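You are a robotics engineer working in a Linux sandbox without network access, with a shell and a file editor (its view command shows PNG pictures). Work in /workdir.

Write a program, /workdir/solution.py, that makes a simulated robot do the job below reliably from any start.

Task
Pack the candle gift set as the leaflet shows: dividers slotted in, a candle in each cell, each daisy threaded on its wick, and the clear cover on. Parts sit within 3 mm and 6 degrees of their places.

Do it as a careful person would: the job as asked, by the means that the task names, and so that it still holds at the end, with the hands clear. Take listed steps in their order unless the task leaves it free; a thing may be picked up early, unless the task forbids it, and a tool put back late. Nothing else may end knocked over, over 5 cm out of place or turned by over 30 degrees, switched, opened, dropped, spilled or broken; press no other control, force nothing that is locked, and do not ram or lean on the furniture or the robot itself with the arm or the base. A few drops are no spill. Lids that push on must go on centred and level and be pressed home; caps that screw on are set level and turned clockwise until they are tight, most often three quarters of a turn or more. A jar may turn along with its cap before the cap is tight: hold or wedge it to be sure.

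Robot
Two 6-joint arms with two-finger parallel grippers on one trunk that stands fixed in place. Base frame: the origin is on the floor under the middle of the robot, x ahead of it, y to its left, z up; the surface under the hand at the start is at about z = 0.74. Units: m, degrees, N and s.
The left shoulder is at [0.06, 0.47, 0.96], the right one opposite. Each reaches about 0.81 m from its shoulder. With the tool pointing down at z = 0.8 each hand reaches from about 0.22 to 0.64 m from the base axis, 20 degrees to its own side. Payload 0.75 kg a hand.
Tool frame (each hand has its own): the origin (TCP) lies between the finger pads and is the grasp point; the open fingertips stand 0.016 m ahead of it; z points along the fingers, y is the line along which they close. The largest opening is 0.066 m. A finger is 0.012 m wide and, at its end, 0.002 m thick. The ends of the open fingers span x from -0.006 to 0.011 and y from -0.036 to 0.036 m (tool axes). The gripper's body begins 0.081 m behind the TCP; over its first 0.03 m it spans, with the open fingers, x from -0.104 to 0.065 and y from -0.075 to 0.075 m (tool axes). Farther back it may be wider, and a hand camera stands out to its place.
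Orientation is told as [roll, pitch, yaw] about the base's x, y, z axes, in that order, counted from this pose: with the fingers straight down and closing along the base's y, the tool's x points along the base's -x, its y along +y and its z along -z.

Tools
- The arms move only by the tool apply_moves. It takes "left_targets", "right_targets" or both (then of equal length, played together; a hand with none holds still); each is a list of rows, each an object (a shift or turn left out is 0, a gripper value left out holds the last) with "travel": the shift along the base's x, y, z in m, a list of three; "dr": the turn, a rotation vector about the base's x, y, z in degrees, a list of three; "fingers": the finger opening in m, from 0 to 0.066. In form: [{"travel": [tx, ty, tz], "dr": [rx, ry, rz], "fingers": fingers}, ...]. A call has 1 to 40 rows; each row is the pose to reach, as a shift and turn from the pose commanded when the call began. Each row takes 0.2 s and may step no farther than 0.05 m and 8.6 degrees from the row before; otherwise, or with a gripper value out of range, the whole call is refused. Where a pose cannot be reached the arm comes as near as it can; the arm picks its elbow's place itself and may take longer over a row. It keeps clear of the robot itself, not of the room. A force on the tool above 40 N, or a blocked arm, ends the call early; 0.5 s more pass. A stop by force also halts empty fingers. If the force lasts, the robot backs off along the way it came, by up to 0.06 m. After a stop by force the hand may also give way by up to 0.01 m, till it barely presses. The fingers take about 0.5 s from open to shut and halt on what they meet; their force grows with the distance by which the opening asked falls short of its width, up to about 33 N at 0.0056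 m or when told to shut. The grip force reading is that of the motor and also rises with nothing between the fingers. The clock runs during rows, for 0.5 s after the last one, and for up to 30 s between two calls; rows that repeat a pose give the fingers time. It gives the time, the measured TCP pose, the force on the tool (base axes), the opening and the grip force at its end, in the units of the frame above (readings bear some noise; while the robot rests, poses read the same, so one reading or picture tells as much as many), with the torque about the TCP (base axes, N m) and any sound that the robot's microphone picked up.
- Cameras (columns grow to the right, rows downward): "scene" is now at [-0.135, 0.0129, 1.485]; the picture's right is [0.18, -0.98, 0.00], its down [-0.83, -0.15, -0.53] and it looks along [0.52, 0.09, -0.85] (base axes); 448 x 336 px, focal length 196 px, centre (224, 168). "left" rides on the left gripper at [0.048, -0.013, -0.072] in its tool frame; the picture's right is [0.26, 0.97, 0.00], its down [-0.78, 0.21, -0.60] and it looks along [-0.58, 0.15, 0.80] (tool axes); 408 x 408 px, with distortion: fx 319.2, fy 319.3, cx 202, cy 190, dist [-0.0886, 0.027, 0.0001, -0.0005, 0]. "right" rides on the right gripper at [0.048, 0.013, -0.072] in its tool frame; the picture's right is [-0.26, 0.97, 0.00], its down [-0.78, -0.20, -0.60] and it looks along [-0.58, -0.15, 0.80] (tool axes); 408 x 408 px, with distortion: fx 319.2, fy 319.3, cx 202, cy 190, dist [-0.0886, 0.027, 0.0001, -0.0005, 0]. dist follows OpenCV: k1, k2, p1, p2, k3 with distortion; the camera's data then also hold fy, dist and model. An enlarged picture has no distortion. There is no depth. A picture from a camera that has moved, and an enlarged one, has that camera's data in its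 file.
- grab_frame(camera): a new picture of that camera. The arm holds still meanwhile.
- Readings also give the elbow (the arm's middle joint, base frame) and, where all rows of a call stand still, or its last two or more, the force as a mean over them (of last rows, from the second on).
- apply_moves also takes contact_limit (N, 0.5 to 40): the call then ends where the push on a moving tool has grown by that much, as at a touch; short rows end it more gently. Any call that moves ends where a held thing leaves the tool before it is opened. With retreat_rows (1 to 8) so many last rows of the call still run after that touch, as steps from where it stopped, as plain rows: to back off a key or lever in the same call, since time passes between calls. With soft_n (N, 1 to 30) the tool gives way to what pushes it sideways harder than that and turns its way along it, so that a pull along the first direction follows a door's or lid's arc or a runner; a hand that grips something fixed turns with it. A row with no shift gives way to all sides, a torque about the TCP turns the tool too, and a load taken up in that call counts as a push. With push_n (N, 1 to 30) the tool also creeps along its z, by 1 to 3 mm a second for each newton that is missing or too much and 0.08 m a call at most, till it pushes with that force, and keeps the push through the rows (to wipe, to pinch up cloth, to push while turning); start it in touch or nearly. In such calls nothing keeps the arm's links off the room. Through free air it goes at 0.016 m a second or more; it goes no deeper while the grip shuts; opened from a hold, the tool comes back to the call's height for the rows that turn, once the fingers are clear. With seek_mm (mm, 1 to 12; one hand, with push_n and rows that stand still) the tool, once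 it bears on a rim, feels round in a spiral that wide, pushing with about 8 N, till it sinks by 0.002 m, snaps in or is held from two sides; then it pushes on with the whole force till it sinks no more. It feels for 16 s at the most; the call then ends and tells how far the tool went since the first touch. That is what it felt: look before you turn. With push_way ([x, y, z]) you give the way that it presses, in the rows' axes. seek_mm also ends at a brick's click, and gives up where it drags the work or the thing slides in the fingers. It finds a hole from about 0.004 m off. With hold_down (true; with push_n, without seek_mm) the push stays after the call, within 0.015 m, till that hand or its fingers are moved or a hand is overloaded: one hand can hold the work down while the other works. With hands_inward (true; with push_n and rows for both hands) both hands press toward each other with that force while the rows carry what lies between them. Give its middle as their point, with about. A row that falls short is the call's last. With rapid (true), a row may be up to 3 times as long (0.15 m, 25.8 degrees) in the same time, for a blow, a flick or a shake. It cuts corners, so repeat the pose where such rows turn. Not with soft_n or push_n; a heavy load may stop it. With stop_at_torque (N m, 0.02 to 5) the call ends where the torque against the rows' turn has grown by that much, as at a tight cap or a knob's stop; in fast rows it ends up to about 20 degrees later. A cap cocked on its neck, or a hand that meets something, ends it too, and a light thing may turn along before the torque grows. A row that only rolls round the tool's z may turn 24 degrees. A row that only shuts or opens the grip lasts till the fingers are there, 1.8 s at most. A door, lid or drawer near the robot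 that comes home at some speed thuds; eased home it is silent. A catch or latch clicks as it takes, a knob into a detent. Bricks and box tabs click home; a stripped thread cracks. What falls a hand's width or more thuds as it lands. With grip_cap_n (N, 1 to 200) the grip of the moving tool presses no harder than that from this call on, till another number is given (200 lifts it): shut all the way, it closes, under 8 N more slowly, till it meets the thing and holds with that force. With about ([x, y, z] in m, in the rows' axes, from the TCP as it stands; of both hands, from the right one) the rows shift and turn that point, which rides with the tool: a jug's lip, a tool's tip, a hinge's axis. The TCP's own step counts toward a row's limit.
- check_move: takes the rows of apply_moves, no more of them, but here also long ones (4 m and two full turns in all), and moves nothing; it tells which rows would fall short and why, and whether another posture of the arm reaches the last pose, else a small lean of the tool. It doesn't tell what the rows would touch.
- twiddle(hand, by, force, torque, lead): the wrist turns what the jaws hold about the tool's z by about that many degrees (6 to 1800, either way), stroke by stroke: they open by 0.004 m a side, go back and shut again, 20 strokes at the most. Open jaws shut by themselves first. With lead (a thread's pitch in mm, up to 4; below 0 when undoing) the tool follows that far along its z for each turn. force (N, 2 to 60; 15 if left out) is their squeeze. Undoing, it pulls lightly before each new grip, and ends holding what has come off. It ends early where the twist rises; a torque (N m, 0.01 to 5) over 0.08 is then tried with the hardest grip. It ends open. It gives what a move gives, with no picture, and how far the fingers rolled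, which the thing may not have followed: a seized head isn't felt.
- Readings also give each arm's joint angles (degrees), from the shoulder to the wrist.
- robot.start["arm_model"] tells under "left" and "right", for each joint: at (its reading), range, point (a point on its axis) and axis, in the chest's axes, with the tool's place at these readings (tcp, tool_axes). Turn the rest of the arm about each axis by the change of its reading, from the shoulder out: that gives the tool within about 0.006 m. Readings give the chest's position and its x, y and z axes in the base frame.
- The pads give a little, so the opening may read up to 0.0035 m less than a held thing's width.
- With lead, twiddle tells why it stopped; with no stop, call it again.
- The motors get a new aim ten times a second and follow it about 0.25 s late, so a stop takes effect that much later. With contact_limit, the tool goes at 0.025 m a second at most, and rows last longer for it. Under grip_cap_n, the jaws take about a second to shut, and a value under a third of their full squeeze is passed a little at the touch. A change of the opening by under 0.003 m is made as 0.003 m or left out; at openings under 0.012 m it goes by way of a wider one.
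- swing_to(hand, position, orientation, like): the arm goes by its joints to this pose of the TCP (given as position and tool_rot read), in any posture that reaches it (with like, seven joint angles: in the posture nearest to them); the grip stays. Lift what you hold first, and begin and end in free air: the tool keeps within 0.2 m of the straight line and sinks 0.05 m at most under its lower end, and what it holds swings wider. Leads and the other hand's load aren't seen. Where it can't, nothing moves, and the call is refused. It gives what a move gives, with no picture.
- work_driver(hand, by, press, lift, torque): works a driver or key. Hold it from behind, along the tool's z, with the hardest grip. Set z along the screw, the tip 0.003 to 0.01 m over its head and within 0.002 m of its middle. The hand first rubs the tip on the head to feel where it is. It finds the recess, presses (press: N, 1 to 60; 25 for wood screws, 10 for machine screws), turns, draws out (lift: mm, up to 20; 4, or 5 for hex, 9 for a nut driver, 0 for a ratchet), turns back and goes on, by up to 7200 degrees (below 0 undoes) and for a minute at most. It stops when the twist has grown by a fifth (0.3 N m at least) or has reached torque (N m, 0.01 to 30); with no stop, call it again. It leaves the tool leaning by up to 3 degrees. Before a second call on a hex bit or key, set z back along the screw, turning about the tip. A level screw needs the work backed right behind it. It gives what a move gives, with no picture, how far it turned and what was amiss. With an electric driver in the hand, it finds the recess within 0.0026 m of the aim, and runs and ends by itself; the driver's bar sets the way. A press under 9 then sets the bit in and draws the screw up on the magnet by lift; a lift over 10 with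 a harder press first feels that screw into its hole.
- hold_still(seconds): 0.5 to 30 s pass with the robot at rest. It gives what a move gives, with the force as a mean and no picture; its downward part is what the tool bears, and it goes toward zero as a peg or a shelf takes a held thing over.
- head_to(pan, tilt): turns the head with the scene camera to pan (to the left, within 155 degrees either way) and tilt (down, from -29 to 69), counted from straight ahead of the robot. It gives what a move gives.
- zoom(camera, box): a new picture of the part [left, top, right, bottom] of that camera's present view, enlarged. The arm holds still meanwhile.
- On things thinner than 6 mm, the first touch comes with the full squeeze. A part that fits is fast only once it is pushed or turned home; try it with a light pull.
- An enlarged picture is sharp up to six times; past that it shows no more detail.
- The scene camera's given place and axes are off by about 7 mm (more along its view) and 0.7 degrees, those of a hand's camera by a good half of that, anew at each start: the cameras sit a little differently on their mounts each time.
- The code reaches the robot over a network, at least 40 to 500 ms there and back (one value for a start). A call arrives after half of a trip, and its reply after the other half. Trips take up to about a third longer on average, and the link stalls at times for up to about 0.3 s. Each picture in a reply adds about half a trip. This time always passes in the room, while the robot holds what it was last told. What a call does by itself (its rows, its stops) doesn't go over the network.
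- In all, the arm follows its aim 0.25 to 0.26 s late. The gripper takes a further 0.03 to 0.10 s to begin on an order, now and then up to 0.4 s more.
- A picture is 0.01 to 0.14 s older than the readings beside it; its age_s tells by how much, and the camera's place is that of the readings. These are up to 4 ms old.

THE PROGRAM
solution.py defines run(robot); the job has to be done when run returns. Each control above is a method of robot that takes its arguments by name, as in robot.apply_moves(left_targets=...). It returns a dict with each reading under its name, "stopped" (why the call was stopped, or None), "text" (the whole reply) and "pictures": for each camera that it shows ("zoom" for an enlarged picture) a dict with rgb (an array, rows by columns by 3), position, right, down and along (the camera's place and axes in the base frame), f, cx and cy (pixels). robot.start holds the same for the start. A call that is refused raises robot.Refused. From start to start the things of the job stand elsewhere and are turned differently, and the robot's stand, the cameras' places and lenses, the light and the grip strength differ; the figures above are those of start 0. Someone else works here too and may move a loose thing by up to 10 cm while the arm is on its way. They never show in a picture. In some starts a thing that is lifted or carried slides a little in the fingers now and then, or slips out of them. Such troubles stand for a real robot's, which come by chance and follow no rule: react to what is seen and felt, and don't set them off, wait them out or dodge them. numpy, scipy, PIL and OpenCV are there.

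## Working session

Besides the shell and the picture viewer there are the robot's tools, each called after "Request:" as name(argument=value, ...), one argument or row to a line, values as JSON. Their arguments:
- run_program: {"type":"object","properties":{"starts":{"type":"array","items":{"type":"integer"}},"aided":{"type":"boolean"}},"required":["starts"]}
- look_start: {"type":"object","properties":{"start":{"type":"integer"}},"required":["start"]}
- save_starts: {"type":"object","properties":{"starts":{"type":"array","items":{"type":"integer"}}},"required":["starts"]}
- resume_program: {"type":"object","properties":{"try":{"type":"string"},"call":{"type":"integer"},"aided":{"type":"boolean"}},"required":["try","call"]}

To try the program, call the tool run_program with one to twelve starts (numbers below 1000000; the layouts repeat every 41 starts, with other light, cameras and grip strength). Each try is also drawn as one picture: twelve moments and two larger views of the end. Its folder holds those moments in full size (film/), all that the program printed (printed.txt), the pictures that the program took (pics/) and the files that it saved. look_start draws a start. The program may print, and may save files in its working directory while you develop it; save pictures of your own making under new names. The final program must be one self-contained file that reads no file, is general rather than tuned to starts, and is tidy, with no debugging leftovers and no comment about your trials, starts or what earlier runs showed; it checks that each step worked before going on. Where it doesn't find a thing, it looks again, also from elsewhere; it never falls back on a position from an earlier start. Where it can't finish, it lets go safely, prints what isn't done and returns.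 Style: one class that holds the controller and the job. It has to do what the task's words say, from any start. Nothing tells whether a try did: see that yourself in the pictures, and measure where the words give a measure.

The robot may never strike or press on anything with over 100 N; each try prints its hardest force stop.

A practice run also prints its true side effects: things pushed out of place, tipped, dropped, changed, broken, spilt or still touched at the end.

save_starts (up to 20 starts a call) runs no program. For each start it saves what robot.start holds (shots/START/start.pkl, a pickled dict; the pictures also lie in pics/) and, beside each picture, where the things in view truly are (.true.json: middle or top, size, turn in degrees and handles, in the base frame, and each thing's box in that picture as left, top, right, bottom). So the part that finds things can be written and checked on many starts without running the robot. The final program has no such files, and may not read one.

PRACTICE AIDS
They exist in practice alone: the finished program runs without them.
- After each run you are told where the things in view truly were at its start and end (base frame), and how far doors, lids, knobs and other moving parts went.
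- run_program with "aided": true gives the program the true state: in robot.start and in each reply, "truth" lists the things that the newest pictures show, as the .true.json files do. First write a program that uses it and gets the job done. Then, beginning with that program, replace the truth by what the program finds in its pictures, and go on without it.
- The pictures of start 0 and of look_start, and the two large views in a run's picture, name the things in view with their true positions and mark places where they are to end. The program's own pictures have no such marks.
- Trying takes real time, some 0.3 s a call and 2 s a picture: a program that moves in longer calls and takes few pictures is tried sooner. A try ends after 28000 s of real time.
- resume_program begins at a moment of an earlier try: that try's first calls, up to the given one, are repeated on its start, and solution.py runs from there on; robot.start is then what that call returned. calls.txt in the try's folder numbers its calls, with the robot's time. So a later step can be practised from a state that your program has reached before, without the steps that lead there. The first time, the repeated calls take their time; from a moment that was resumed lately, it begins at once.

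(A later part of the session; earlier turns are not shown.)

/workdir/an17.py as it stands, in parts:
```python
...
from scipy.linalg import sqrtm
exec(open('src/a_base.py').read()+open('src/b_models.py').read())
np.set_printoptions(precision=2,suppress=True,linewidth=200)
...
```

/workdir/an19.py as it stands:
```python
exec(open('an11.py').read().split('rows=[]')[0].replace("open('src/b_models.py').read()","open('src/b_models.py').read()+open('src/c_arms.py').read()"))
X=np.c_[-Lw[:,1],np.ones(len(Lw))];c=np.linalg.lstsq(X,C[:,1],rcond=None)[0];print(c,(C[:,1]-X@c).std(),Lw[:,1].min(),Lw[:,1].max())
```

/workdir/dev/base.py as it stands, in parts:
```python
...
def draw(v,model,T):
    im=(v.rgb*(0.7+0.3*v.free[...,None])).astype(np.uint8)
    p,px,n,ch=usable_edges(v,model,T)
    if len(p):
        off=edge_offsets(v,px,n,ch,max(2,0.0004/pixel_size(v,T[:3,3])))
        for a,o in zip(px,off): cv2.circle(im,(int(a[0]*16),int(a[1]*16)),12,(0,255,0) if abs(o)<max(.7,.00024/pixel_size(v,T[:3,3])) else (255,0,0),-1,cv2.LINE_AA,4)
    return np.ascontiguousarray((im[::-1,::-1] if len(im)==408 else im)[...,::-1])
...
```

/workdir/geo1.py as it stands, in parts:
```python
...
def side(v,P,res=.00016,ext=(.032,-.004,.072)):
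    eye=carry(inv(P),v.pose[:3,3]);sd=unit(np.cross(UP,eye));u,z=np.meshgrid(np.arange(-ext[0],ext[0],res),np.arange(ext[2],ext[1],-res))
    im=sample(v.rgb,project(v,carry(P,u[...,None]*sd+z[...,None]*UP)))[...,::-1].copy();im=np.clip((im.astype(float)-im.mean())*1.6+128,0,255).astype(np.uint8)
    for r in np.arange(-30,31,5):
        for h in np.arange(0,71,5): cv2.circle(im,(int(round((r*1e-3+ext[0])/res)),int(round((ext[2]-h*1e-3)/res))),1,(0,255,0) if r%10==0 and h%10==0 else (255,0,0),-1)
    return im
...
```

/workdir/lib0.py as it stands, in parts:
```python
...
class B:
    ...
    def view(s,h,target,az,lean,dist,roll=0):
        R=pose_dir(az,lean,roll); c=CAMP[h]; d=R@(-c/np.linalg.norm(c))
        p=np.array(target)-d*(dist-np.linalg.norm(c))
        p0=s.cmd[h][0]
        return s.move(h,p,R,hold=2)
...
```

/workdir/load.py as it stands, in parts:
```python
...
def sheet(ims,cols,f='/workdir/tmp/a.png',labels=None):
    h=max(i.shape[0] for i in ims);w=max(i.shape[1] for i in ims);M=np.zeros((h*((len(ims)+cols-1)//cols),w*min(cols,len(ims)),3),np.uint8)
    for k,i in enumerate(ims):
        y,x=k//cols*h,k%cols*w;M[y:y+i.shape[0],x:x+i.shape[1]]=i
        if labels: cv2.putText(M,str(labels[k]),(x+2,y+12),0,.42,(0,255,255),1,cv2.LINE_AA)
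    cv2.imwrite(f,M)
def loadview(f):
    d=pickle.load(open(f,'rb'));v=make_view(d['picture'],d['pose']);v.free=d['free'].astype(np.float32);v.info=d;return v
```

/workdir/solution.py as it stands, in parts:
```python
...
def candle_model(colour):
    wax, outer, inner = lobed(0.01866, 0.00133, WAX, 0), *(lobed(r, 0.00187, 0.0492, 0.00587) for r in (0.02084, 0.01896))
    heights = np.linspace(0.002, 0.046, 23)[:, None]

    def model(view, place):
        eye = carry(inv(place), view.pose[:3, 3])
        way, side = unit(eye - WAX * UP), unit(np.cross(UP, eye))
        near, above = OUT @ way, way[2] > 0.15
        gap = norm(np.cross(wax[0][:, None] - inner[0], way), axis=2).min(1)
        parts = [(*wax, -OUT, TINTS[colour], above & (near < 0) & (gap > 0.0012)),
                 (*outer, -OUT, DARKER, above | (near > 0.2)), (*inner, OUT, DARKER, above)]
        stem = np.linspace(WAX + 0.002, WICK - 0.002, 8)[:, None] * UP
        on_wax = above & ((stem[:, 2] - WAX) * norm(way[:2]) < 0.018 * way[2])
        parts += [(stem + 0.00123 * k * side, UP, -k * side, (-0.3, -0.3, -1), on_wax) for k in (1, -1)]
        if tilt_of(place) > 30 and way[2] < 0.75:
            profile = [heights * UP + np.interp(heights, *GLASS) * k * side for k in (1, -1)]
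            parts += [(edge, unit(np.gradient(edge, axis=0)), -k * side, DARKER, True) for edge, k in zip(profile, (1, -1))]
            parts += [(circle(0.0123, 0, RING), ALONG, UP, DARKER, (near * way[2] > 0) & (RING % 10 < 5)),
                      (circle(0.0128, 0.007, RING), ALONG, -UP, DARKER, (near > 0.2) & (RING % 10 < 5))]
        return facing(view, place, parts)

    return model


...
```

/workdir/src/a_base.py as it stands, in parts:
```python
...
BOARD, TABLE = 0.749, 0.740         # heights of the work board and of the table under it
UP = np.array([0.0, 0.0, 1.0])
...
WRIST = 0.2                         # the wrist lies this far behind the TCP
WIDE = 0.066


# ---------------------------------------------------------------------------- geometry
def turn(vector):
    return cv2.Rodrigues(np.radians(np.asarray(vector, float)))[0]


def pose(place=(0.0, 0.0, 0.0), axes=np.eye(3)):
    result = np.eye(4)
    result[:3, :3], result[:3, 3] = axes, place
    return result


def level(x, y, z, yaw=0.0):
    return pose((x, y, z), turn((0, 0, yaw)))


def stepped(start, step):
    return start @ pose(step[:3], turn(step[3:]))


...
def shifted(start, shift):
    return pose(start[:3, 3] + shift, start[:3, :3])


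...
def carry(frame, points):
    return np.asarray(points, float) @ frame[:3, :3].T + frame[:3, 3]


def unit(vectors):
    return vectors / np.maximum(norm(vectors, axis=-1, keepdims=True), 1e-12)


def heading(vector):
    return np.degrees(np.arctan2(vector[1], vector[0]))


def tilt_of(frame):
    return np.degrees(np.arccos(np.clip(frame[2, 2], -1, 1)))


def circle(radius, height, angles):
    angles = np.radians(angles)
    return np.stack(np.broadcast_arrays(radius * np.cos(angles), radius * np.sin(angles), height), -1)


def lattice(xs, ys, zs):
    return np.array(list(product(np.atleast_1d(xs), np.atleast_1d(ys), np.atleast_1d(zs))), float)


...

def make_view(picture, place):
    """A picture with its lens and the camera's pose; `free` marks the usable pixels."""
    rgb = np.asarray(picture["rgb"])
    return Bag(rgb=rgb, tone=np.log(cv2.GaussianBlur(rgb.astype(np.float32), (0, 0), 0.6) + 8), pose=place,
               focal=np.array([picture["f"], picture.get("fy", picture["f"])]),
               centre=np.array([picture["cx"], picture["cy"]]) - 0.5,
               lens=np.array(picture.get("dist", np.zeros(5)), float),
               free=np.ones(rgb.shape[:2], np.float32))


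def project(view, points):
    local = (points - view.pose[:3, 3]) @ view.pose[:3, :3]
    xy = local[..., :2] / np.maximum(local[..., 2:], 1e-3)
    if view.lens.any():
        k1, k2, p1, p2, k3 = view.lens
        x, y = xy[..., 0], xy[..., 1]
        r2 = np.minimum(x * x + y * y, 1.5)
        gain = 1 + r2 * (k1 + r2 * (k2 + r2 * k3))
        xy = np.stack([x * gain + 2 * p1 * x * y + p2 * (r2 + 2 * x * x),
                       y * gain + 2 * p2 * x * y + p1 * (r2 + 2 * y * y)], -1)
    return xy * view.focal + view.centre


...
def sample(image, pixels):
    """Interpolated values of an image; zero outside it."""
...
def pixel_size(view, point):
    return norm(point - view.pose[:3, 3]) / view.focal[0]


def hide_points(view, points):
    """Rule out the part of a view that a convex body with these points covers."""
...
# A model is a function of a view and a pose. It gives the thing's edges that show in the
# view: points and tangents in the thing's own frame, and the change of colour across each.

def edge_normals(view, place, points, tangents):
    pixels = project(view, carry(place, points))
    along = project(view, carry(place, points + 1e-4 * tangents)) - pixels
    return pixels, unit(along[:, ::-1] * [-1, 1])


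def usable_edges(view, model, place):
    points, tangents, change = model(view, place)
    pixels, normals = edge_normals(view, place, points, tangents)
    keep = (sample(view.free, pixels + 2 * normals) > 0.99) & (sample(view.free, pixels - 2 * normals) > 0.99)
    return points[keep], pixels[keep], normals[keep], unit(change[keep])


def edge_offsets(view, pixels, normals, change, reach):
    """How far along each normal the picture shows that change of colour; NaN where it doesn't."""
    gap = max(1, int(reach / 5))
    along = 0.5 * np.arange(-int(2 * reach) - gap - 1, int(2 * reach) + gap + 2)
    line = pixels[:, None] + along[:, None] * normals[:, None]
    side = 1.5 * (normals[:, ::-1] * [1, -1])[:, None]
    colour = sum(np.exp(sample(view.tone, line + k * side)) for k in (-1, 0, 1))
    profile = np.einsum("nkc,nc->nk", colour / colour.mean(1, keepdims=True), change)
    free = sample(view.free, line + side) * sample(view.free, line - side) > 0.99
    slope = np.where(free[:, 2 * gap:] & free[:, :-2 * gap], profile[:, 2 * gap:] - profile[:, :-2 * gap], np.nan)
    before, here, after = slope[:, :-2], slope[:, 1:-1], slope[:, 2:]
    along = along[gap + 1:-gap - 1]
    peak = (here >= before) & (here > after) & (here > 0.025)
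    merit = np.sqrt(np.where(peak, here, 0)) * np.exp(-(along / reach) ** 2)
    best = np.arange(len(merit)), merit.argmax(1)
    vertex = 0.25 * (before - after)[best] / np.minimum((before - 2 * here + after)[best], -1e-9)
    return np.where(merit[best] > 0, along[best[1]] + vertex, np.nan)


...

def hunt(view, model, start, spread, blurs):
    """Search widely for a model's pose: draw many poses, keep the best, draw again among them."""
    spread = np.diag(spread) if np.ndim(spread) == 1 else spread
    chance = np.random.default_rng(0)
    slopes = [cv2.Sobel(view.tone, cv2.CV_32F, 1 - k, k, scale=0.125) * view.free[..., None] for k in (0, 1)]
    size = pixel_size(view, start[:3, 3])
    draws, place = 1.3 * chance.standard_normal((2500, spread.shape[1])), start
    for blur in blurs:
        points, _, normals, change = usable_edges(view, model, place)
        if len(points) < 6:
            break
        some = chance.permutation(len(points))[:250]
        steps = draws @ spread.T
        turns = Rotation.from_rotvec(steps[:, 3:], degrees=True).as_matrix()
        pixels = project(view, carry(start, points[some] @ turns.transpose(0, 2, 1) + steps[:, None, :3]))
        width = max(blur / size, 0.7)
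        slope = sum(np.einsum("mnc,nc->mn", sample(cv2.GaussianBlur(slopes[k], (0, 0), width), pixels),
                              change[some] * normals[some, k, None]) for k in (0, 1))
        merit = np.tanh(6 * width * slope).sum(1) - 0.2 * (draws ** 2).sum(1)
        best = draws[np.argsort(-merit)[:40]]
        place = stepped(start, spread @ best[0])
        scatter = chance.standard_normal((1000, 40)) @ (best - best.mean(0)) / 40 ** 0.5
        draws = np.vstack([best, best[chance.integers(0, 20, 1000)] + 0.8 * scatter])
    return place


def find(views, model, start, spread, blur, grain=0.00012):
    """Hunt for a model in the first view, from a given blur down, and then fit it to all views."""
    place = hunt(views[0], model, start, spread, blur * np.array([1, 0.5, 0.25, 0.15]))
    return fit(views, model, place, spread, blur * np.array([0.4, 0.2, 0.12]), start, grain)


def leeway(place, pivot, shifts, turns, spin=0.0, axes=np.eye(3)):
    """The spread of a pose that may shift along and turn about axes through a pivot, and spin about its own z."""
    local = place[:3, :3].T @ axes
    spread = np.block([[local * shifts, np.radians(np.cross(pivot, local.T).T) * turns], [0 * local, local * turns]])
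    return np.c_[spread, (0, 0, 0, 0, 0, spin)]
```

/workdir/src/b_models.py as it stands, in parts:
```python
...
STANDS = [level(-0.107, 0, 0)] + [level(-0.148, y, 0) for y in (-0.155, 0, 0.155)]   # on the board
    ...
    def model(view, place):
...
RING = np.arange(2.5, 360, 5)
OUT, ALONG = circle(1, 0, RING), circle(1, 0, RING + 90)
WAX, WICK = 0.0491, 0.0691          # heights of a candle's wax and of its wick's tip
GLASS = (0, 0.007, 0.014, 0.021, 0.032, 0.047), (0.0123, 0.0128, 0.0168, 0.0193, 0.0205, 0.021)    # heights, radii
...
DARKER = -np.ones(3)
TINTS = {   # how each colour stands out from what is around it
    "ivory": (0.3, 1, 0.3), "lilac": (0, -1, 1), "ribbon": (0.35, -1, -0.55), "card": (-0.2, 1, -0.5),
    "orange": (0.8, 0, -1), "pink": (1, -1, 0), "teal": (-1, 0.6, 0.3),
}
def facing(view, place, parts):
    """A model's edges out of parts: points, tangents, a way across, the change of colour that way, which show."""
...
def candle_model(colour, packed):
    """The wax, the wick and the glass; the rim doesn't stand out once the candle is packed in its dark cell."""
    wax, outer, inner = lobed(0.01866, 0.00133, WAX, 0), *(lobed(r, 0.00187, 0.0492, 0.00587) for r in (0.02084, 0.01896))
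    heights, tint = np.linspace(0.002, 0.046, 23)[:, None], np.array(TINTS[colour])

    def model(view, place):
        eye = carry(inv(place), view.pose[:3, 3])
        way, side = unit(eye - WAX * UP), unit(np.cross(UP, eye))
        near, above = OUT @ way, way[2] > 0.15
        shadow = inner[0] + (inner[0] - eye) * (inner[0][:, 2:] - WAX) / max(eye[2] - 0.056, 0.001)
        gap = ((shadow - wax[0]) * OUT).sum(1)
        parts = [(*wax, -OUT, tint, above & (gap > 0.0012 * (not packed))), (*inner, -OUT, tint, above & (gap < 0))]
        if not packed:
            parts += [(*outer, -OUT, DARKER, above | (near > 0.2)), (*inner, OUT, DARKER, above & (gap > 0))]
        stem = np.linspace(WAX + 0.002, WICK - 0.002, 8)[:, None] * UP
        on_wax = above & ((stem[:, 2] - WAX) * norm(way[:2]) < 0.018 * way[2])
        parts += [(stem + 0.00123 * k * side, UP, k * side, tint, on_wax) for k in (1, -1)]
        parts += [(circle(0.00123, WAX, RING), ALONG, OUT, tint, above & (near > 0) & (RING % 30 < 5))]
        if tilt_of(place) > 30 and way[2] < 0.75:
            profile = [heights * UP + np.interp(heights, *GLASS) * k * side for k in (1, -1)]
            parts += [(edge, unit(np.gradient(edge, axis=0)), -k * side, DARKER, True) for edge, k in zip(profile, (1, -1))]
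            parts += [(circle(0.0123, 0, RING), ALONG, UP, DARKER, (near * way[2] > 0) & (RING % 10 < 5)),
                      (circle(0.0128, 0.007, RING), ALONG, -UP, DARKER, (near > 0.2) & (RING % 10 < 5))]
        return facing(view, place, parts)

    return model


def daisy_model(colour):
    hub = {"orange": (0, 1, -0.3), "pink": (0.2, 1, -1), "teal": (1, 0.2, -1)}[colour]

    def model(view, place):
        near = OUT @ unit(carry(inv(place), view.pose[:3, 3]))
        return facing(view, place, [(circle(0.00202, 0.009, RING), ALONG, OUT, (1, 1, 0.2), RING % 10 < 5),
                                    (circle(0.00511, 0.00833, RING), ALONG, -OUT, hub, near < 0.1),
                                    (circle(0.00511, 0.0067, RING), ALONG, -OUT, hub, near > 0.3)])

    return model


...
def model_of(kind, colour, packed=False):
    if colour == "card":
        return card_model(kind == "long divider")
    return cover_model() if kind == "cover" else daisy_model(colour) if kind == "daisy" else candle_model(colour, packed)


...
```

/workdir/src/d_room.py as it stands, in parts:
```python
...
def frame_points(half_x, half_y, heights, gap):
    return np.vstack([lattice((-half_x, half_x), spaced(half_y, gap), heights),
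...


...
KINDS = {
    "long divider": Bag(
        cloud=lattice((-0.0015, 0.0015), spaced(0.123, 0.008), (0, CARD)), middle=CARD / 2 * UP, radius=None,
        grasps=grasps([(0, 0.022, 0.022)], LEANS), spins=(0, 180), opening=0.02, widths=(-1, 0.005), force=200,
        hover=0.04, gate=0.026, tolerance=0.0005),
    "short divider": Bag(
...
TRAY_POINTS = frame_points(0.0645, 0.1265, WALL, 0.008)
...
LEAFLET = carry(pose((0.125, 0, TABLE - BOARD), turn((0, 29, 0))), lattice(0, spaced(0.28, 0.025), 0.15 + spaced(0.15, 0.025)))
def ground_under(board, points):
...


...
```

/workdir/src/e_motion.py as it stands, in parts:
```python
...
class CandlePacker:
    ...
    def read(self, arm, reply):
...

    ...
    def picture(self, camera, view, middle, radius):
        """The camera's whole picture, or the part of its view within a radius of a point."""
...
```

```bash
cd /workdir && python3 - <<'E'
p='src/a_base.py';s=open(p).read()
a=s.index("def hunt(");b=s.index("def find(")
s=s[:a]+'''def edge_strength(view, pixels, normals, change, width):
    """How strongly, from -1 to 1, the blurred picture shows each edge at each of many sets of pixels."""
    if view.slopes is None:
        view.slopes = [cv2.Sobel(view.tone, cv2.CV_32F, 1 - k, k, scale=0.125) for k in (0, 1)]
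    slopes = [cv2.GaussianBlur(slope * view.free[..., None], (0, 0), width) for slope in view.slopes]
    return np.tanh(6 * width * sum(np.einsum("mnc,nc->mn", sample(slope, pixels), np.float32(change * normals[:, k, None]))
                                   for k, slope in enumerate(slopes)))


def sweep(view, model, start, shifts, blur):
    """How well a model matches a view when it is moved from a pose by each of many shifts."""
    points, tangents, change = model(view, start)
    some = np.random.default_rng(0).permutation(len(points))[:70]
    normals = edge_normals(view, start, points[some], tangents[some])[1]
    pixels = project(view, carry(start, points[some]) + shifts[:, None])
    return edge_strength(view, pixels, normals, unit(change[some]), max(blur / pixel_size(view, start[:3, 3]), 0.7)).mean(1)


def hunt(view, model, start, spread, blurs):
    """Search widely for a model's pose: draw many poses, keep the best, draw again among them."""
    spread = np.diag(spread) if np.ndim(spread) == 1 else spread
    chance, size = np.random.default_rng(0), pixel_size(view, start[:3, 3])
    draws, place = 1.3 * chance.standard_normal((2500, spread.shape[1])), start
    for blur in blurs:
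        points, _, normals, change = usable_edges(view, model, place)
        if len(points) < 6:
            break
        some = chance.permutation(len(points))[:250]
        steps = draws @ spread.T
        turns = Rotation.from_rotvec(steps[:, 3:], degrees=True).as_matrix()
        pixels = project(view, carry(start, points[some] @ turns.transpose(0, 2, 1) + steps[:, None, :3]))
        strength = edge_strength(view, pixels, normals[some], change[some], max(blur / size, 0.7))
        best = draws[np.argsort(0.2 * (draws ** 2).sum(1) - strength.sum(1))[:40]]
        place = stepped(start, spread @ best[0])
        scatter = chance.standard_normal((1000, 40)) @ (best - best.mean(0)) / 40 ** 0.5
        draws = np.vstack([best, best[chance.integers(0, 20, 1000)] + 0.8 * scatter])
    return place


'''+s[b:]
s=s.replace("free=np.ones(rgb.shape[:2], np.float32))","free=np.ones(rgb.shape[:2], np.float32), slopes=None)")
open(p,'w').write(s)
E
cat > tmp/s13.py <<'E'
exec(open('/workdir/load.py').read())
from scipy.ndimage import maximum_filter
def truth_of(run):
    T={}
    for f in sorted(glob.glob(run+'/v*_scene.pkl')):
        for t in pickle.load(open(f,'rb'))['truth']: T[(t['name'],tuple(t['centre']))]=t
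    return list(T.values())
def lying(h,spin=0): return level(0,0,0,h)@pose((-0.03,0,.0121),turn((0,80,0)))@level(0,0,0,spin)
def cands(v,board,model,rests,blur,step=.003,n=8):
    xs,ys=np.arange(.22,.72,step),board[1,3]+np.arange(-.62,.62,step)
    g=lattice(xs,ys,0);g[:,2]=ground_under(board,g)
    ok=sample(v.free,project(v,g+(0,0,.03)))>.5
    mid=g[ok].mean(0);best=np.full(len(g),-1.);arg=np.zeros(len(g),int)
    sc=np.array([sweep(v,model,shifted(r,mid),g[ok]-mid,blur) for r in rests]);best[ok]=sc.max(0);arg[ok]=sc.argmax(0)
    B=best.reshape(len(xs),len(ys));pk=np.flatnonzero((B==maximum_filter(B,9)).ravel()&ok);pk=pk[np.argsort(-best[pk])][:n]
    return [(best[k],shifted(rests[arg[k]],g[k])) for k in pk]
if __name__=='__main__':
  mode=sys.argv[1];blur=float(sys.argv[2])
  for run in sorted(glob.glob('runs/025_start*')):
    T=truth_of(run);vs=[loadview(f) for f in sorted(glob.glob(run+'/v00[2-5]_scene.pkl'))];board=vs[0].info['board']
    ld=[t for t in T if t['name']=='long divider'][0];off=carry(board,(-.107,0,0))-ld['centre'];off[2]=0
    for v in vs: hide_points(v,carry(board,LEAFLET))
    t0=time.time();out=[]
    if mode=='lying':
        for t in T:
            if 'candle' in t['name'] and t['tilt']<30:
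                for v in vs: hide_points(v,carry(pose(t['centre']+off-.0345*UP),KINDS['candle'].cloud))
    kinds={'up':[('candle',c,[level(0,0,0,a) for a in(0,30)],.0345) for c in('ivory','lilac')],'daisy':[('daisy',c,[np.eye(4)],.004) for c in('orange','pink','teal')],
      'lying':[('candle','ivory',[lying(h,s) for h in range(0,360,15) for s in(30,)],.0345)],'cover':[('cover','ribbon',[level(0,0,0,a) for a in range(0,180,10)],.05)]}[mode]
    for kind,c,rests,h in kinds:
        C=sorted([x for v in (vs[:2] if mode=='lying' else vs) for x in cands(v,board,model_of(kind,c),rests,blur,max(.002,2*blur))],key=lambda x:-x[0]);o=[];seen=[]
        for sc,P in C:
            p=carry(P,h*UP)
            if any(norm(p-q)<.02 for q in seen): continue
            seen.append(p);t=min(T,key=lambda t:norm(t['centre']+off-p));d=norm(t['centre']+off-p)
            o.append('%.2f'%sc+(t['name'][0]+('L' if t['tilt']>20 else '')+'%.0f'%(d*1e3) if d<.02 and kind in t['name'] else '-'))
        out.append(c[0]+'(%d): '%sum(kind in t['name'] and c in t['name'] and (t['tilt']>50)==(mode=='lying') for t in T)+' '.join(o[:{'ivory':9}.get(c,5)]))
    print(run[-2:],'%.1fs'%(time.time()-t0),' | '.join(out))
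E
python3 tmp/s13.py up .0015; python3 tmp/s13.py daisy .001;  python3 tmp/s13.py cover .004; python3 tmp/s13.py lying .0015
```

```text
t0 2.0s i(6): 0.37i1 0.36i2 0.36l1 0.27i3 0.26i2 0.23i14 0.21l1 0.21- 0.18- | l(2): 0.23l1 0.19i2 0.18i1 0.18i1 0.17-
13 1.8s i(5): 0.41i1 0.40i2 0.36i2 0.35i2 0.29l1 0.24l1 0.19- 0.18- 0.18- | l(2): 0.23i2 0.20l1 0.20- 0.19- 0.19-
14 2.0s i(5): 0.39i1 0.34i1 0.34l1 0.32i1 0.31i2 0.29i1 0.25l1 0.20- 0.19- | l(2): 0.21- 0.21l1 0.19i2 0.18- 0.18-
15 1.9s i(4): 0.41i1 0.41i1 0.37- 0.28i3 0.28l1 0.23l1 0.19- 0.18- 0.18- | l(2): 0.18- 0.17i2 0.17- 0.17- 0.16-
16 1.8s i(5): 0.45i1 0.35- 0.33i2 0.29l1 0.26i1 0.24l1 0.19- 0.19- 0.18- | l(2): 0.24i1 0.19- 0.19- 0.18- 0.18-
17 1.7s i(4): 0.40i1 0.39i1 0.36i2 0.25l2 0.24l3 0.18- 0.18- 0.18- 0.18- | l(2): 0.18- 0.17- 0.16- 0.16- 0.16-
18 1.7s i(6): 0.48i1 0.45i1 0.41i1 0.39i1 0.31i2 0.24- 0.21l2 0.21- 0.18- | l(2): 0.23i1 0.22i1 0.21l2 0.19- 0.18-
19 1.5s i(6): 0.42i1 0.41i1 0.35l1 0.32i2 0.30i2 0.30i2 0.26l3 0.20- 0.18- | l(2): 0.23l1 0.19i2 0.19- 0.18- 0.18-
t0 2.8s o(2): 0.89p1 0.80p1 0.73t1 0.65t1 0.54o1 | p(2): 0.91p1 0.88t1 0.87p1 0.86t1 0.49o1 | t(2): 0.95t1 0.92t1 0.81p1 0.80p1 0.36-
13 2.7s o(2): 0.90p1 0.87p0 0.74t1 0.67o1 0.64o1 | p(2): 0.92p1 0.92t1 0.91p0 0.53o1 0.43o1 | t(2): 0.97t1 0.83p0 0.82p1 0.40o8 0.35o8
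14 2.8s o(2): 0.91p0 0.74t1 0.66t1 0.66o1 0.65o2 | p(2): 0.93p0 0.88t1 0.85t1 0.50o1 0.50o1 | t(2): 0.94t1 0.91t1 0.85p0 0.42o7 0.36o7
15 2.7s o(1): 0.86p1 0.86p1 0.72t0 0.63t1 0.62o1 | p(2): 0.90p1 0.89t0 0.89p1 0.83t1 0.50o1 | t(2): 0.96t0 0.89t1 0.82p1 0.80p1 0.38-
16 2.7s o(1): 0.83p1 0.73t1 0.72t1 0.69p1 0.64- | p(2): 0.90p1 0.88t1 0.86t1 0.71p1 0.51- | t(2): 0.96t1 0.94t1 0.82p1 0.63p1 0.43o7
17 2.6s o(2): 0.87p1 0.83p1 0.70o1 0.69o1 0.67t1 | p(2): 0.91p1 0.87p1 0.82t1 0.49o1 0.43o1 | t(2): 0.89t1 0.83p1 0.79p1 0.38o9 0.35o6
18 2.8s o(2): 0.91p1 0.88p1 0.76t0 0.72t0 0.67o1 | p(2): 0.92p1 0.92p1 0.92t0 0.91t0 0.47o0 | t(2): 0.97t0 0.97t0 0.84p1 0.82p1 0.41o6
19 2.7s o(1): 0.91p0 0.87p1 0.69- 0.68o1 0.68t1 | p(2): 0.95p0 0.91p1 0.88t1 0.71t1 0.48- | t(2): 0.94t1 0.88p0 0.85p1 0.76t1 0.40o8
t0 1.5s r(0): 0.55- 0.38- 0.28- 0.25- 0.24-
13 1.2s r(0): 0.58- 0.31- 0.28- 0.28- 0.26-
14 1.3s r(0): 0.58- 0.35- 0.28- 0.28- 0.28-
15 1.3s r(0): 0.67- 0.30- 0.29- 0.29- 0.28-
16 1.3s r(0): 0.58- 0.32- 0.30- 0.27- 0.27-
17 1.3s r(0): 0.59- 0.39- 0.29- 0.29- 0.29-
18 1.3s r(0): 0.68- 0.30- 0.30- 0.29- 0.28-
19 1.2s r(0): 0.66- 0.34- 0.31- 0.31- 0.29-
t0 3.3s i(0): 0.39- 0.39- 0.38- 0.37- 0.37- 0.36- 0.33- 0.32- 0.20-
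13 3.4s i(1): 0.42- 0.39- 0.38- 0.38- 0.37- 0.37- 0.36- 0.34- 0.34iL6
14 3.4s i(1): 0.41- 0.40- 0.40- 0.40- 0.38- 0.38- 0.34- 0.33iL11 0.33-
15 3.3s i(1): 0.39- 0.39- 0.38- 0.36- 0.36- 0.34- 0.33- 0.28iL9 0.27-
16 3.1s i(0): 0.42- 0.40- 0.39- 0.37- 0.36- 0.36- 0.34- 0.34- 0.29-
17 3.2s i(2): 0.43- 0.42- 0.41- 0.40- 0.39- 0.38iL9 0.37- 0.35- 0.22-
18 3.3s i(0): 0.44- 0.38- 0.37- 0.37- 0.37- 0.36- 0.33- 0.33- 0.21-
19 3.1s i(0): 0.45- 0.42- 0.41- 0.39- 0.38- 0.36- 0.33- 0.33- 0.25-
```

```bash
cd /workdir && cat > tmp/s14.py <<'E'
exec(open('/workdir/tmp/s13.py').read().split("if __name__")[0])
mode=sys.argv[1];blur=float(sys.argv[2]);ims=[];lab=[]
for run in sorted(glob.glob('runs/025_start*')):
    T=truth_of(run);vs=[loadview(f) for f in sorted(glob.glob(run+'/v00[2-3]_scene.pkl'))];board=vs[0].info['board']
    ld=[t for t in T if t['name']=='long divider'][0];off=carry(board,(-.107,0,0))-ld['centre'];off[2]=0
    for v in vs:
        hide_points(v,carry(board,LEAFLET))
        if mode=='lying':
            hide_points(v,carry(board,np.vstack([TRAY_POINTS,frame_points(.071,.133,0,.1)])))
            for k,s in enumerate(STANDS): hide_points(v,carry(board@s@level(0,0,0),np.vstack([KINDS['short divider' if k else 'long divider'].cloud,lattice((-.008,.008),(-.046,.046) if k else (-.096,.096),0)])))
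            for t in T:
                for kd,h in(('candle',.0345),('daisy',.004)):
                    if kd in t['name'] and t['tilt']<40: hide_points(v,carry(pose(t['centre']+off-h*UP),KINDS[kd].cloud))
    t0=time.time();o=[];seen=[]
    rests=[level(0,0,0,a) for a in(0,30)] if mode=='up' else [lying(h,30) for h in range(0,360,15)]
    C=sorted([(*x,v) for v in vs for x in cands(v,board,model_of('candle','ivory'),rests,blur,max(.002,2*blur))],key=lambda x:-x[0])
    for sc,P,v in C[:14 if mode=='up' else 4]:
        p=carry(P,.0345*UP)
        if any(norm(p-q)<.02 for q in seen): continue
        seen.append(p);t=min(T,key=lambda t:norm(t['centre']+off-p));d=norm(t['centre']+off-p)
        sp=leeway(P,.045*UP,(.002,.002,.0005),(.2,.2,.2),20) if mode=='up' else leeway(P,.0345*UP,(.004,.004,.001),(1,1,8),20)
        R=[find([v],model_of('candle',c),P,sp,.002) for c in('ivory','lilac')]
        o.append('%.2f/%.2f/%.2f'%(sc,R[0].share,R[1].share)+(t['name'][0]+('L' if t['tilt']>20 else '')+'%.0f'%(norm(t['centre']+off-carry(R[0].pose,.0345*UP))*1e3) if d<.03 and 'candle' in t['name'] else '-'))
    if mode=='lying':
      for t in T:
        if t['tilt']>50 and 'candle' in t['name']:
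            v=vs[0];c=project(v,t['centre']+off).round().astype(int);h=50
            im=cv2.copyMakeBorder(draw(v,None,None,3,False),300,300,300,300,0);ims.append(im[300+3*(c[1]-h):300+3*(c[1]+h),300+3*(c[0]-h):300+3*(c[0]+h)]);lab.append(run[-2:]+' %d %d'%(t['yaw'],t['tilt']))
    print(run[-2:],'%.1fs'%(time.time()-t0),' '.join(o))
if ims: sheet(ims,5,labels=lab)
E
python3 tmp/s14.py up .0012; python3 tmp/s14.py lying .0015
```

```text
t0 2.5s 0.50/0.96/0.68l1 0.50/0.85/0.48i1 0.44/0.94/0.56i1 0.33/0.87/0.63l1 0.33/0.87/0.47i13 0.30/0.91/0.53i1 0.28/0.95/0.53i1 0.20/0.17/0.13- 0.19/0.22/0.16- 0.16/0.19/0.20-
13 2.4s 0.61/0.96/0.56i1 0.42/0.97/0.55i1 0.39/0.91/0.50i1 0.34/0.92/0.53i1 0.27/0.91/0.73l1 0.25/0.94/0.76l1 0.18/0.23/0.16- 0.18/0.26/0.21- 0.17/0.24/0.19i21 0.17/0.24/0.18-
14 2.3s 0.57/0.95/0.54i1 0.46/0.92/0.73l1 0.39/0.93/0.49i1 0.36/0.85/0.11i0 0.32/0.86/0.44i1 0.29/0.89/0.69l1 0.26/0.96/0.49i1 0.18/0.22/0.17i22 0.17/0.22/0.11- 0.16/0.11/0.08-
15 2.4s 0.49/0.97/0.56- 0.44/0.91/0.50i1 0.37/0.75/0.39i1 0.36/0.90/0.48i1 0.35/0.92/0.53i1 0.33/0.93/0.69l1 0.23/0.92/0.74l1 0.18/0.20/0.11- 0.18/0.19/0.11- 0.17/0.22/0.09-
16 2.0s 0.51/0.94/0.60i1 0.41/0.95/0.58- 0.40/0.85/0.45i1 0.28/0.95/0.55i0 0.26/0.94/0.70l1 0.26/0.95/0.70l1 0.24/0.92/0.59i1 0.19/0.16/0.14- 0.19/0.23/0.16-
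17 2.0s 0.49/0.92/0.52i1 0.48/0.88/0.48i1 0.40/0.95/0.68l1 0.31/0.97/0.54i1 0.31/0.96/0.73l1 0.19/0.20/0.09i21 0.19/0.35/0.23i24 0.18/0.18/0.11- 0.17/0.29/0.15i21
18 2.3s 0.62/0.97/0.65i1 0.57/0.97/0.63i1 0.41/0.90/0.57i1 0.40/0.90/0.60i0 0.34/0.91/0.22i1 0.21/0.76/0.86l1 0.20/0.83/0.71l1 0.20/0.30/0.22- 0.19/0.25/0.17- 0.19/0.12/0.10- 0.19/0.22/0.20-
19 2.3s 0.49/0.97/0.53i1 0.42/0.96/0.53i1 0.35/0.92/0.70l1 0.32/0.95/0.51i1 0.31/0.98/0.53i1 0.31/0.92/0.51i14 0.27/0.83/0.69l1 0.20/0.24/0.15- 0.19/0.17/0.13- 0.16/0.27/0.16-
t0 2.9s 0.20/0.33/0.36- 0.19/0.05/0.05- 0.19/0.10/0.10-
13 3.0s 0.32/0.41/0.41iL6 0.18/0.11/0.15- 0.17/0.22/0.12-
14 3.0s 0.32/0.41/0.41iL9 0.26/0.25/0.25- 0.19/0.15/0.15- 0.19/0.17/0.17-
15 3.3s 0.28/0.48/0.48iL9 0.27/0.35/0.17- 0.24/0.23/0.23- 0.24/0.15/0.15-
16 2.9s 0.30/0.37/0.37- 0.29/0.38/0.38- 0.28/0.19/0.19-
17 2.8s 0.38/0.50/0.50iL8 0.22/0.22/0.22- 0.20/0.19/0.19i28
18 2.7s 0.21/0.86/0.86- 0.20/0.10/0.06- 0.17/0.18/0.17- 0.17/0.17/0.38-
19 2.8s 0.26/0.33/0.33iL22 0.20/0.18/0.18i28 0.19/0.20/0.20-
```

View /workdir/tmp/a.png

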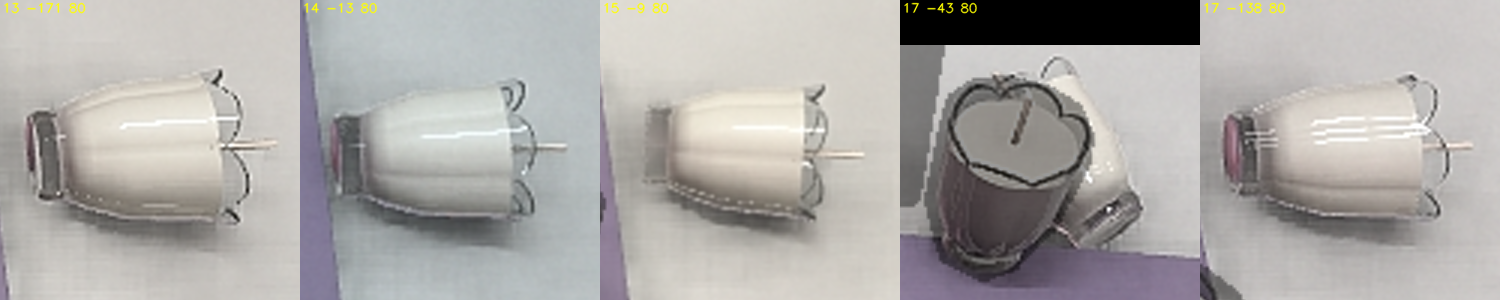

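```bash
cd /workdir && ls runs/020_start3/*.pkl | xargs -n1 basename | tr '\n' ' '; cat > tmp/s15.py <<'E'
exec(open('/workdir/load.py').read())
ims=[];lab=[]
for f in ['runs/028_start3/v074_right.pkl','runs/029_start3/v084_right.pkl']+[f for f in sorted(glob.glob('runs/020_start3/v*.pkl')) if 'ly' in f][:6]:
    v=loadview(f);ims.append(draw(v,None,None,1));lab.append(f[5:])
sheet(ims,4,labels=lab)
E
python3 tmp/s15.py
```

```text
v024_right_candle.pkl v025_right_candle.pkl v026_right_candle.pkl v027_right_candle.pkl v028_right_candle.pkl v029_right_lilac.pkl v030_right_lilac.pkl v031_right_lying.pkl v032_right_lying.pkl v033_right_lying.pkl v034_right_lying.pkl v035_right_board.pkl v036_left_daisy.pkl v037_left_daisy.pkl v038_left_daisy.pkl v039_left_daisy.pkl 
```

View /workdir/tmp/a.png

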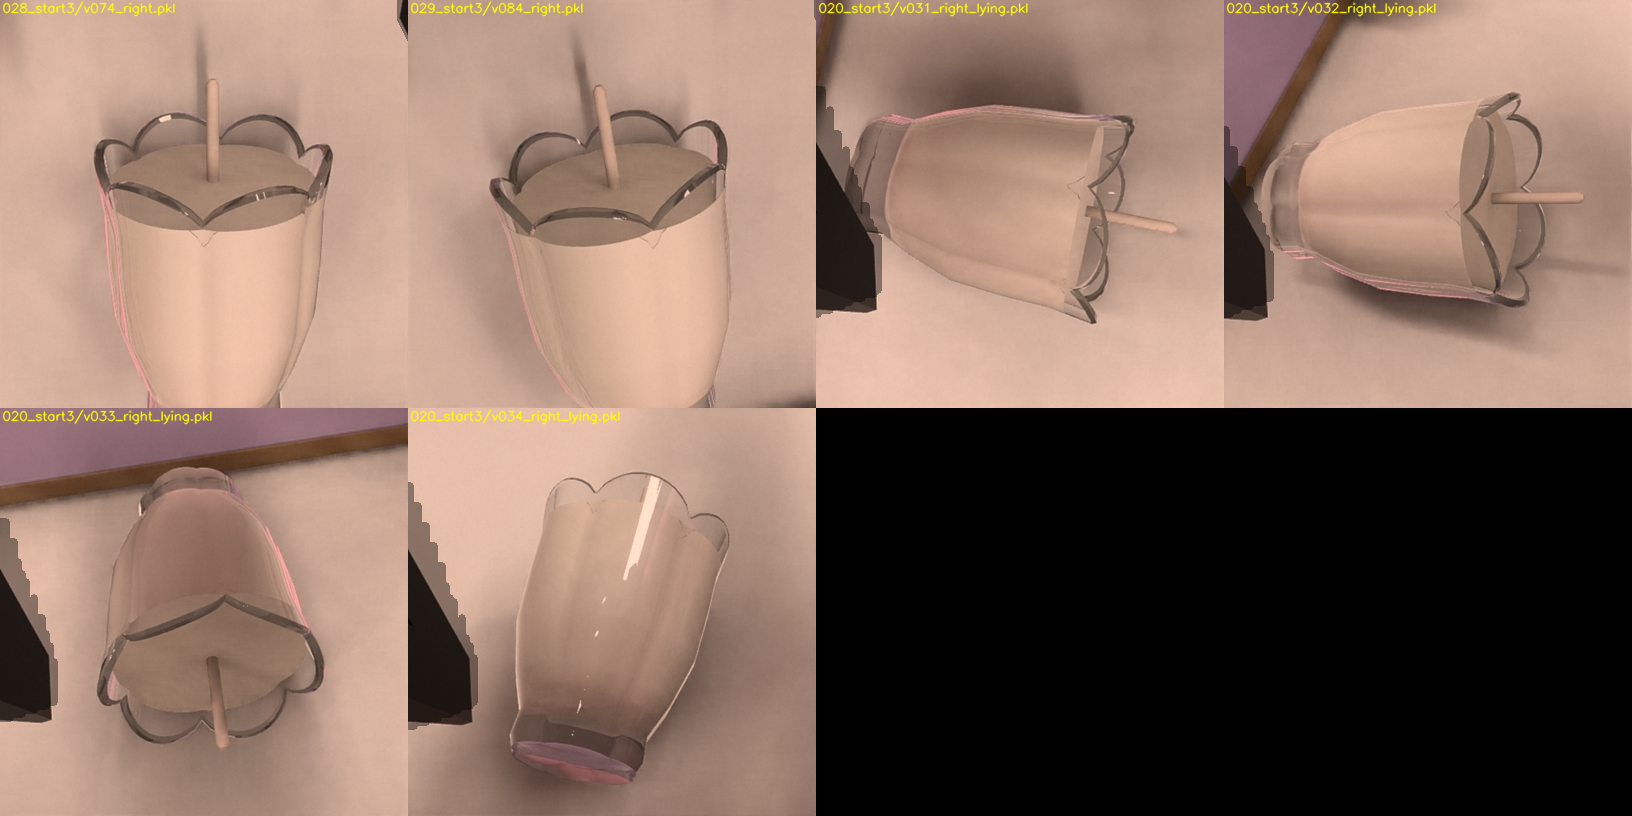

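```bash
cd /workdir && python3 - <<'E'
p='src/a_base.py';s=open(p).read()
s=s.replace('''# view: points and tangents in the thing's own frame, and the change of colour across each.''','''# view: points and tangents in the thing's own frame, and the change of colour across each,
# which is zero for an edge that may be lighter on either side.''')
s=s.replace('''    profile = np.einsum("nkc,nc->nk", colour / colour.mean(1, keepdims=True), change)
''','''    either = ~change.any(1, keepdims=True)
    profile = np.einsum("nkc,nc->nk", colour / colour.mean(1, keepdims=True), change + 0.5 * either)
''')
s=s.replace('''    before, here, after = slope[:, :-2], slope[:, 1:-1], slope[:, 2:]
''','''    slope = np.where(either, np.abs(slope), slope)
    before, here, after = slope[:, :-2], slope[:, 1:-1], slope[:, 2:]
''')
a=s.index("def edge_strength(");b=s.index("def hunt(")
s=s[:a]+'''def edge_strength(view, pixels, normals, change, width):
    """How strongly, from -1 to 1, the blurred picture shows each edge at each of many sets of pixels."""
    def blurred(image, where):
        return sample(cv2.GaussianBlur(image * view.free[..., None], (0, 0), width), pixels[:, where])

    signed, strength, (nx, ny) = change.any(1), np.zeros(pixels.shape[:2]), np.float32(normals.T)
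    strength[:, signed] = 6 * width * sum(np.einsum("mnc,nc->mn", blurred(slope, signed), np.float32(change * n[:, None])[signed])
                                          for slope, n in zip(view.slopes, (nx, ny)))
    strength[:, ~signed] = np.einsum("mnc,cn->mn", blurred(view.grain, ~signed), np.array([nx * nx - ny * ny, 2 * nx * ny])[:, ~signed])
    return np.tanh(strength)


def sweep(view, model, start, shifts, blur):
    """How well a model's edges, of either sign, match a view when it is moved from a pose by each of many shifts."""
    points, tangents, change = model(view, start)
    some = np.random.default_rng(0).permutation(len(points))[:70]
    normals = edge_normals(view, start, points[some], tangents[some])[1]
    pixels = project(view, carry(start, points[some]) + shifts[:, None])
    return edge_strength(view, pixels, normals, SIGNED * unit(change[some]), max(blur / pixel_size(view, start[:3, 3]), 0.7)).mean(1)


'''+s[b:]
a=s.index("def make_view(");b=s.index("def project(")
s=s[:a]+'''def make_view(picture, place):
    """A picture with its lens and the camera's pose.

    `tone` is its logarithm, `grain` the doubled direction of its edges, and `free` marks the usable pixels.
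    """
    tone = np.log(cv2.GaussianBlur(np.asarray(picture["rgb"], np.float32), (0, 0), 0.6) + 8)
    x, y = (cv2.Sobel(tone, cv2.CV_32F, 1 - k, k, scale=0.125) for k in (0, 1))
    grain = np.stack([(x * x - y * y).sum(2), (2 * x * y).sum(2)], -1) / ((x * x + y * y).sum(2, keepdims=True) + EPS ** 2)
    return Bag(rgb=np.asarray(picture["rgb"]), tone=tone, slopes=(x, y), grain=grain, free=np.ones(tone.shape[:2], np.float32), pose=place,
               focal=np.array([picture["f"], picture.get("fy", picture["f"])]),
               centre=np.array([picture["cx"], picture["cy"]]) - 0.5,
               lens=np.array(picture.get("dist", np.zeros(5)), float))


'''+s[b:]
s=s.replace("WIDE = 0.066\n","WIDE = 0.066\nEPS,SIGNED=0.04,0\n")
open(p,'w').write(s)

p='src/b_models.py';s=open(p).read()
a=s.index("        parts = [(*wax, -OUT, tint");b=s.index("def daisy_model")
s=s[:a]+'''        lying, stem = tilt_of(place) > 30, np.linspace(WAX + 0.002, WICK - 0.002, 8)[:, None] * UP
        tint, rim = np.array(TINTS[colour]) * (not lying), DARKER * above
        parts = [(*wax, -OUT, tint, above & (gap > 0.0012 * (not packed))), (*inner, -OUT, tint + lying * DARKER * -1, above & (gap < 0))]
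        if not packed:
            parts += [(*outer, -OUT, rim, (way[2] > -0.15) | (near > -0.1)), (*inner, OUT, rim, above & (gap > 0))]
        shown = way[2] > -0.3 if lying else above & ((stem[:, 2] - WAX) * norm(way[:2]) < 0.018 * way[2])
        parts += [(stem + 0.00123 * k * side, UP, k * side, tint, shown) for k in (1, -1)]
        parts += [(circle(0.00123, WAX, RING), ALONG, OUT, tint, above & (near > 0) & (RING % 30 < 5))]
        if lying and way[2] < 0.75:
            profile = [heights * UP + np.interp(heights, *GLASS) * k * side for k in (1, -1)]
            parts += [(edge, unit(np.gradient(edge, axis=0)), side, tint, True) for edge in profile]
            parts += [(circle(0.0123, 0, RING), ALONG, UP, tint, ((near > 0) | (way[2] < 0)) & (RING % 10 < 5)),
                      (circle(0.0128, 0.007, RING), ALONG, -UP, DARKER, (near > 0.2) & (RING % 10 < 5)),
                      (*wax, UP, tint, (near > 0.3) & (RING % 10 < 5))]
        return facing(view, place, parts)

    return model


'''+s[b:]
s=s.replace("heights, tint = np.linspace(0.002, 0.046, 23)[:, None], np.array(TINTS[colour])","heights = np.linspace(0.002, 0.046, 23)[:, None]")
open(p,'w').write(s)
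E
python3 tmp/s14.py up .0012 | cut -c1-200; sed -i 's/lying(h,30) for h in range(0,360,15)/lying(h,s) for h in range(0,360,15) for s in (0,30)/' tmp/s14.py; python3 tmp/s14.py lying .0015
```

```text
t0 3.1s 0.52/0.96/0.68l1 0.46/0.85/0.48i1 0.43/0.90/0.63l1 0.40/0.94/0.56i1 0.40/0.95/0.53i1 0.38/0.90/0.53i1 0.35/0.92/0.49i13 0.27/0.27/0.20- 0.25/0.27/0.24- 0.23/0.26/0.17-
13 3.0s 0.53/0.96/0.56i1 0.50/0.92/0.53i1 0.49/0.94/0.75l1 0.48/0.92/0.72l1 0.47/0.96/0.55i1 0.44/0.91/0.50i0 0.26/0.25/0.18- 0.25/0.23/0.18- 0.24/0.25/0.22- 0.23/0.30/0.21-
14 2.4s 0.52/0.93/0.49i13 0.49/0.92/0.73l1 0.42/0.93/0.49i1 0.40/0.89/0.69l1 0.36/0.96/0.49i1 0.35/0.86/0.43i0 0.34/0.86/0.43i0 0.26/0.26/0.27-
15 3.0s 0.50/0.92/0.71l1 0.49/0.93/0.48i1 0.43/0.97/0.56- 0.41/0.88/0.48i1 0.40/0.92/0.75l1 0.39/0.75/0.39i1 0.34/0.92/0.53i1 0.25/0.23/0.22- 0.24/0.30/0.23- 0.23/0.18/0.22-
16 2.9s 0.46/0.95/0.70l1 0.46/0.94/0.60i1 0.44/0.94/0.55i1 0.41/0.85/0.45i1 0.40/0.95/0.55- 0.39/0.94/0.70l1 0.24/0.29/0.20- 0.23/0.92/0.59i1 0.23/0.33/0.25- 0.23/0.35/0.23-
17 2.5s 0.50/0.92/0.72l1 0.50/0.96/0.75l1 0.49/0.91/0.49i13 0.46/0.88/0.48i1 0.38/0.97/0.54i1 0.25/0.30/0.21- 0.23/0.23/0.25- 0.20/0.22/0.20-
18 3.1s 0.54/0.97/0.63i1 0.53/0.97/0.65i1 0.46/0.92/0.60i0 0.45/0.89/0.58i0 0.44/0.76/0.85l1 0.35/0.89/0.57i0 0.28/0.84/0.72l1 0.25/0.30/0.25- 0.23/0.29/0.30- 0.22/0.27/0.21- 0.21/0.24/0.17-
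19 3.3s 0.49/0.97/0.53i1 0.48/0.93/0.72l1 0.44/0.83/0.68l1 0.43/0.98/0.53i1 0.41/0.95/0.51i1 0.39/0.94/0.54i1 0.37/0.96/0.53i1 0.26/0.28/0.21- 0.25/0.27/0.21- 0.23/0.33/0.27- 0.22/0.30/0.18-
t0 6.7s 0.15/0.23/0.23l27 0.13/0.23/0.23- 0.13/0.18/0.18- 0.13/0.14/0.14-
13 6.3s 0.25/0.74/0.74iL1 0.16/0.18/0.18- 0.14/0.17/0.17-
14 6.1s 0.25/0.30/0.30iL8 0.18/0.24/0.24- 0.17/0.15/0.15-
15 6.7s 0.37/0.31/0.31- 0.24/0.23/0.23iL18 0.21/0.53/0.53- 0.16/0.12/0.12-
16 6.0s 0.38/0.35/0.35- 0.27/0.49/0.49-
17 6.1s 0.23/0.15/0.15iL26 0.22/0.28/0.28iL5 0.13/0.21/0.21-
18 5.9s 0.14/0.09/0.09- 0.13/0.23/0.23- 0.12/0.16/0.16-
19 5.8s 0.22/0.67/0.67iL17 0.14/0.22/0.22-
```

```bash
cd /workdir && cat > tmp/s16.py <<'E'
exec(open('/workdir/tmp/s13.py').read().split("if __name__")[0])
ims=[];lab=[]
m=model_of('candle','ivory')
for run,k in ((13,0),(14,0),(15,0),(17,0),(17,1),(19,0),(16,0)):
    run=f'runs/025_start{run}';T=truth_of(run);v=loadview(run+'/v002_scene.pkl');board=v.info['board']
    ld=[t for t in T if t['name']=='long divider'][0];off=carry(board,(-.107,0,0))-ld['centre'];off[2]=0
    L=[t for t in T if t['tilt']>35 and 'candle' in t['name']]
    if not L: print(run,len(T));continue
    t=L[k];c=t['centre']+off;g=lattice(c[0]+np.arange(-.02,.021,.002),c[1]+np.arange(-.02,.021,.002),TABLE)
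    rests=[lying(h,s) for h in range(0,360,10) for s in (0,30)];mid=g.mean(0)
    S=np.array([sweep(v,m,shifted(r,mid),g-mid,.0012) for r in rests])
    o=[]
    for j in np.argsort(-S.max(1))[:3]:
        P=shifted(rests[j],g[S[j].argmax()]);r=find([v],m,P,leeway(P,.0345*UP,(.003,.003,.001),(1,1,5),20),.002)
        o.append('h%d %.2f %.2f d%.0f'%(heading(r.pose[:3,2]),S[j].max(),r.share,1e3*norm(carry(r.pose,.0345*UP)-c)))
        if len(o)==1:
            p=project(v,c).round().astype(int);h=50
            im=cv2.copyMakeBorder(draw(v,m,r.pose,4,False),400,400,400,400,0);ims.append(im[400+4*(p[1]-h):400+4*(p[1]+h),400+4*(p[0]-h):400+4*(p[0]+h)]);lab.append(run[-2:])
    print(run[-2:],t['yaw'],t['tilt'],' | '.join(o))
sheet(ims,3,labels=lab)
E
python3 tmp/s16.py
```

```text
13 -171.0 80 h-87 0.27 0.76 d1 | h169 0.23 0.28 d15 | h-88 0.23 0.75 d1
14 -13.0 80 h-88 0.29 0.57 d0 | h139 0.26 0.25 d6 | h151 0.26 0.28 d11
15 -9.0 80 h-98 0.28 0.78 d1 | h-98 0.24 0.77 d1 | h149 0.23 0.26 d14
17 -43.0 80 h-15 0.31 0.70 d20 | h157 0.30 0.51 d19 | h153 0.27 0.46 d19
17 -138.0 80 h-87 0.25 0.72 d1 | h-74 0.23 0.38 d8 | h175 0.22 0.28 d11
19 -97.0 46 h-6 0.27 0.65 d17 | h8 0.26 0.52 d17 | h-6 0.25 0.56 d18
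runs/025_start16 16
```

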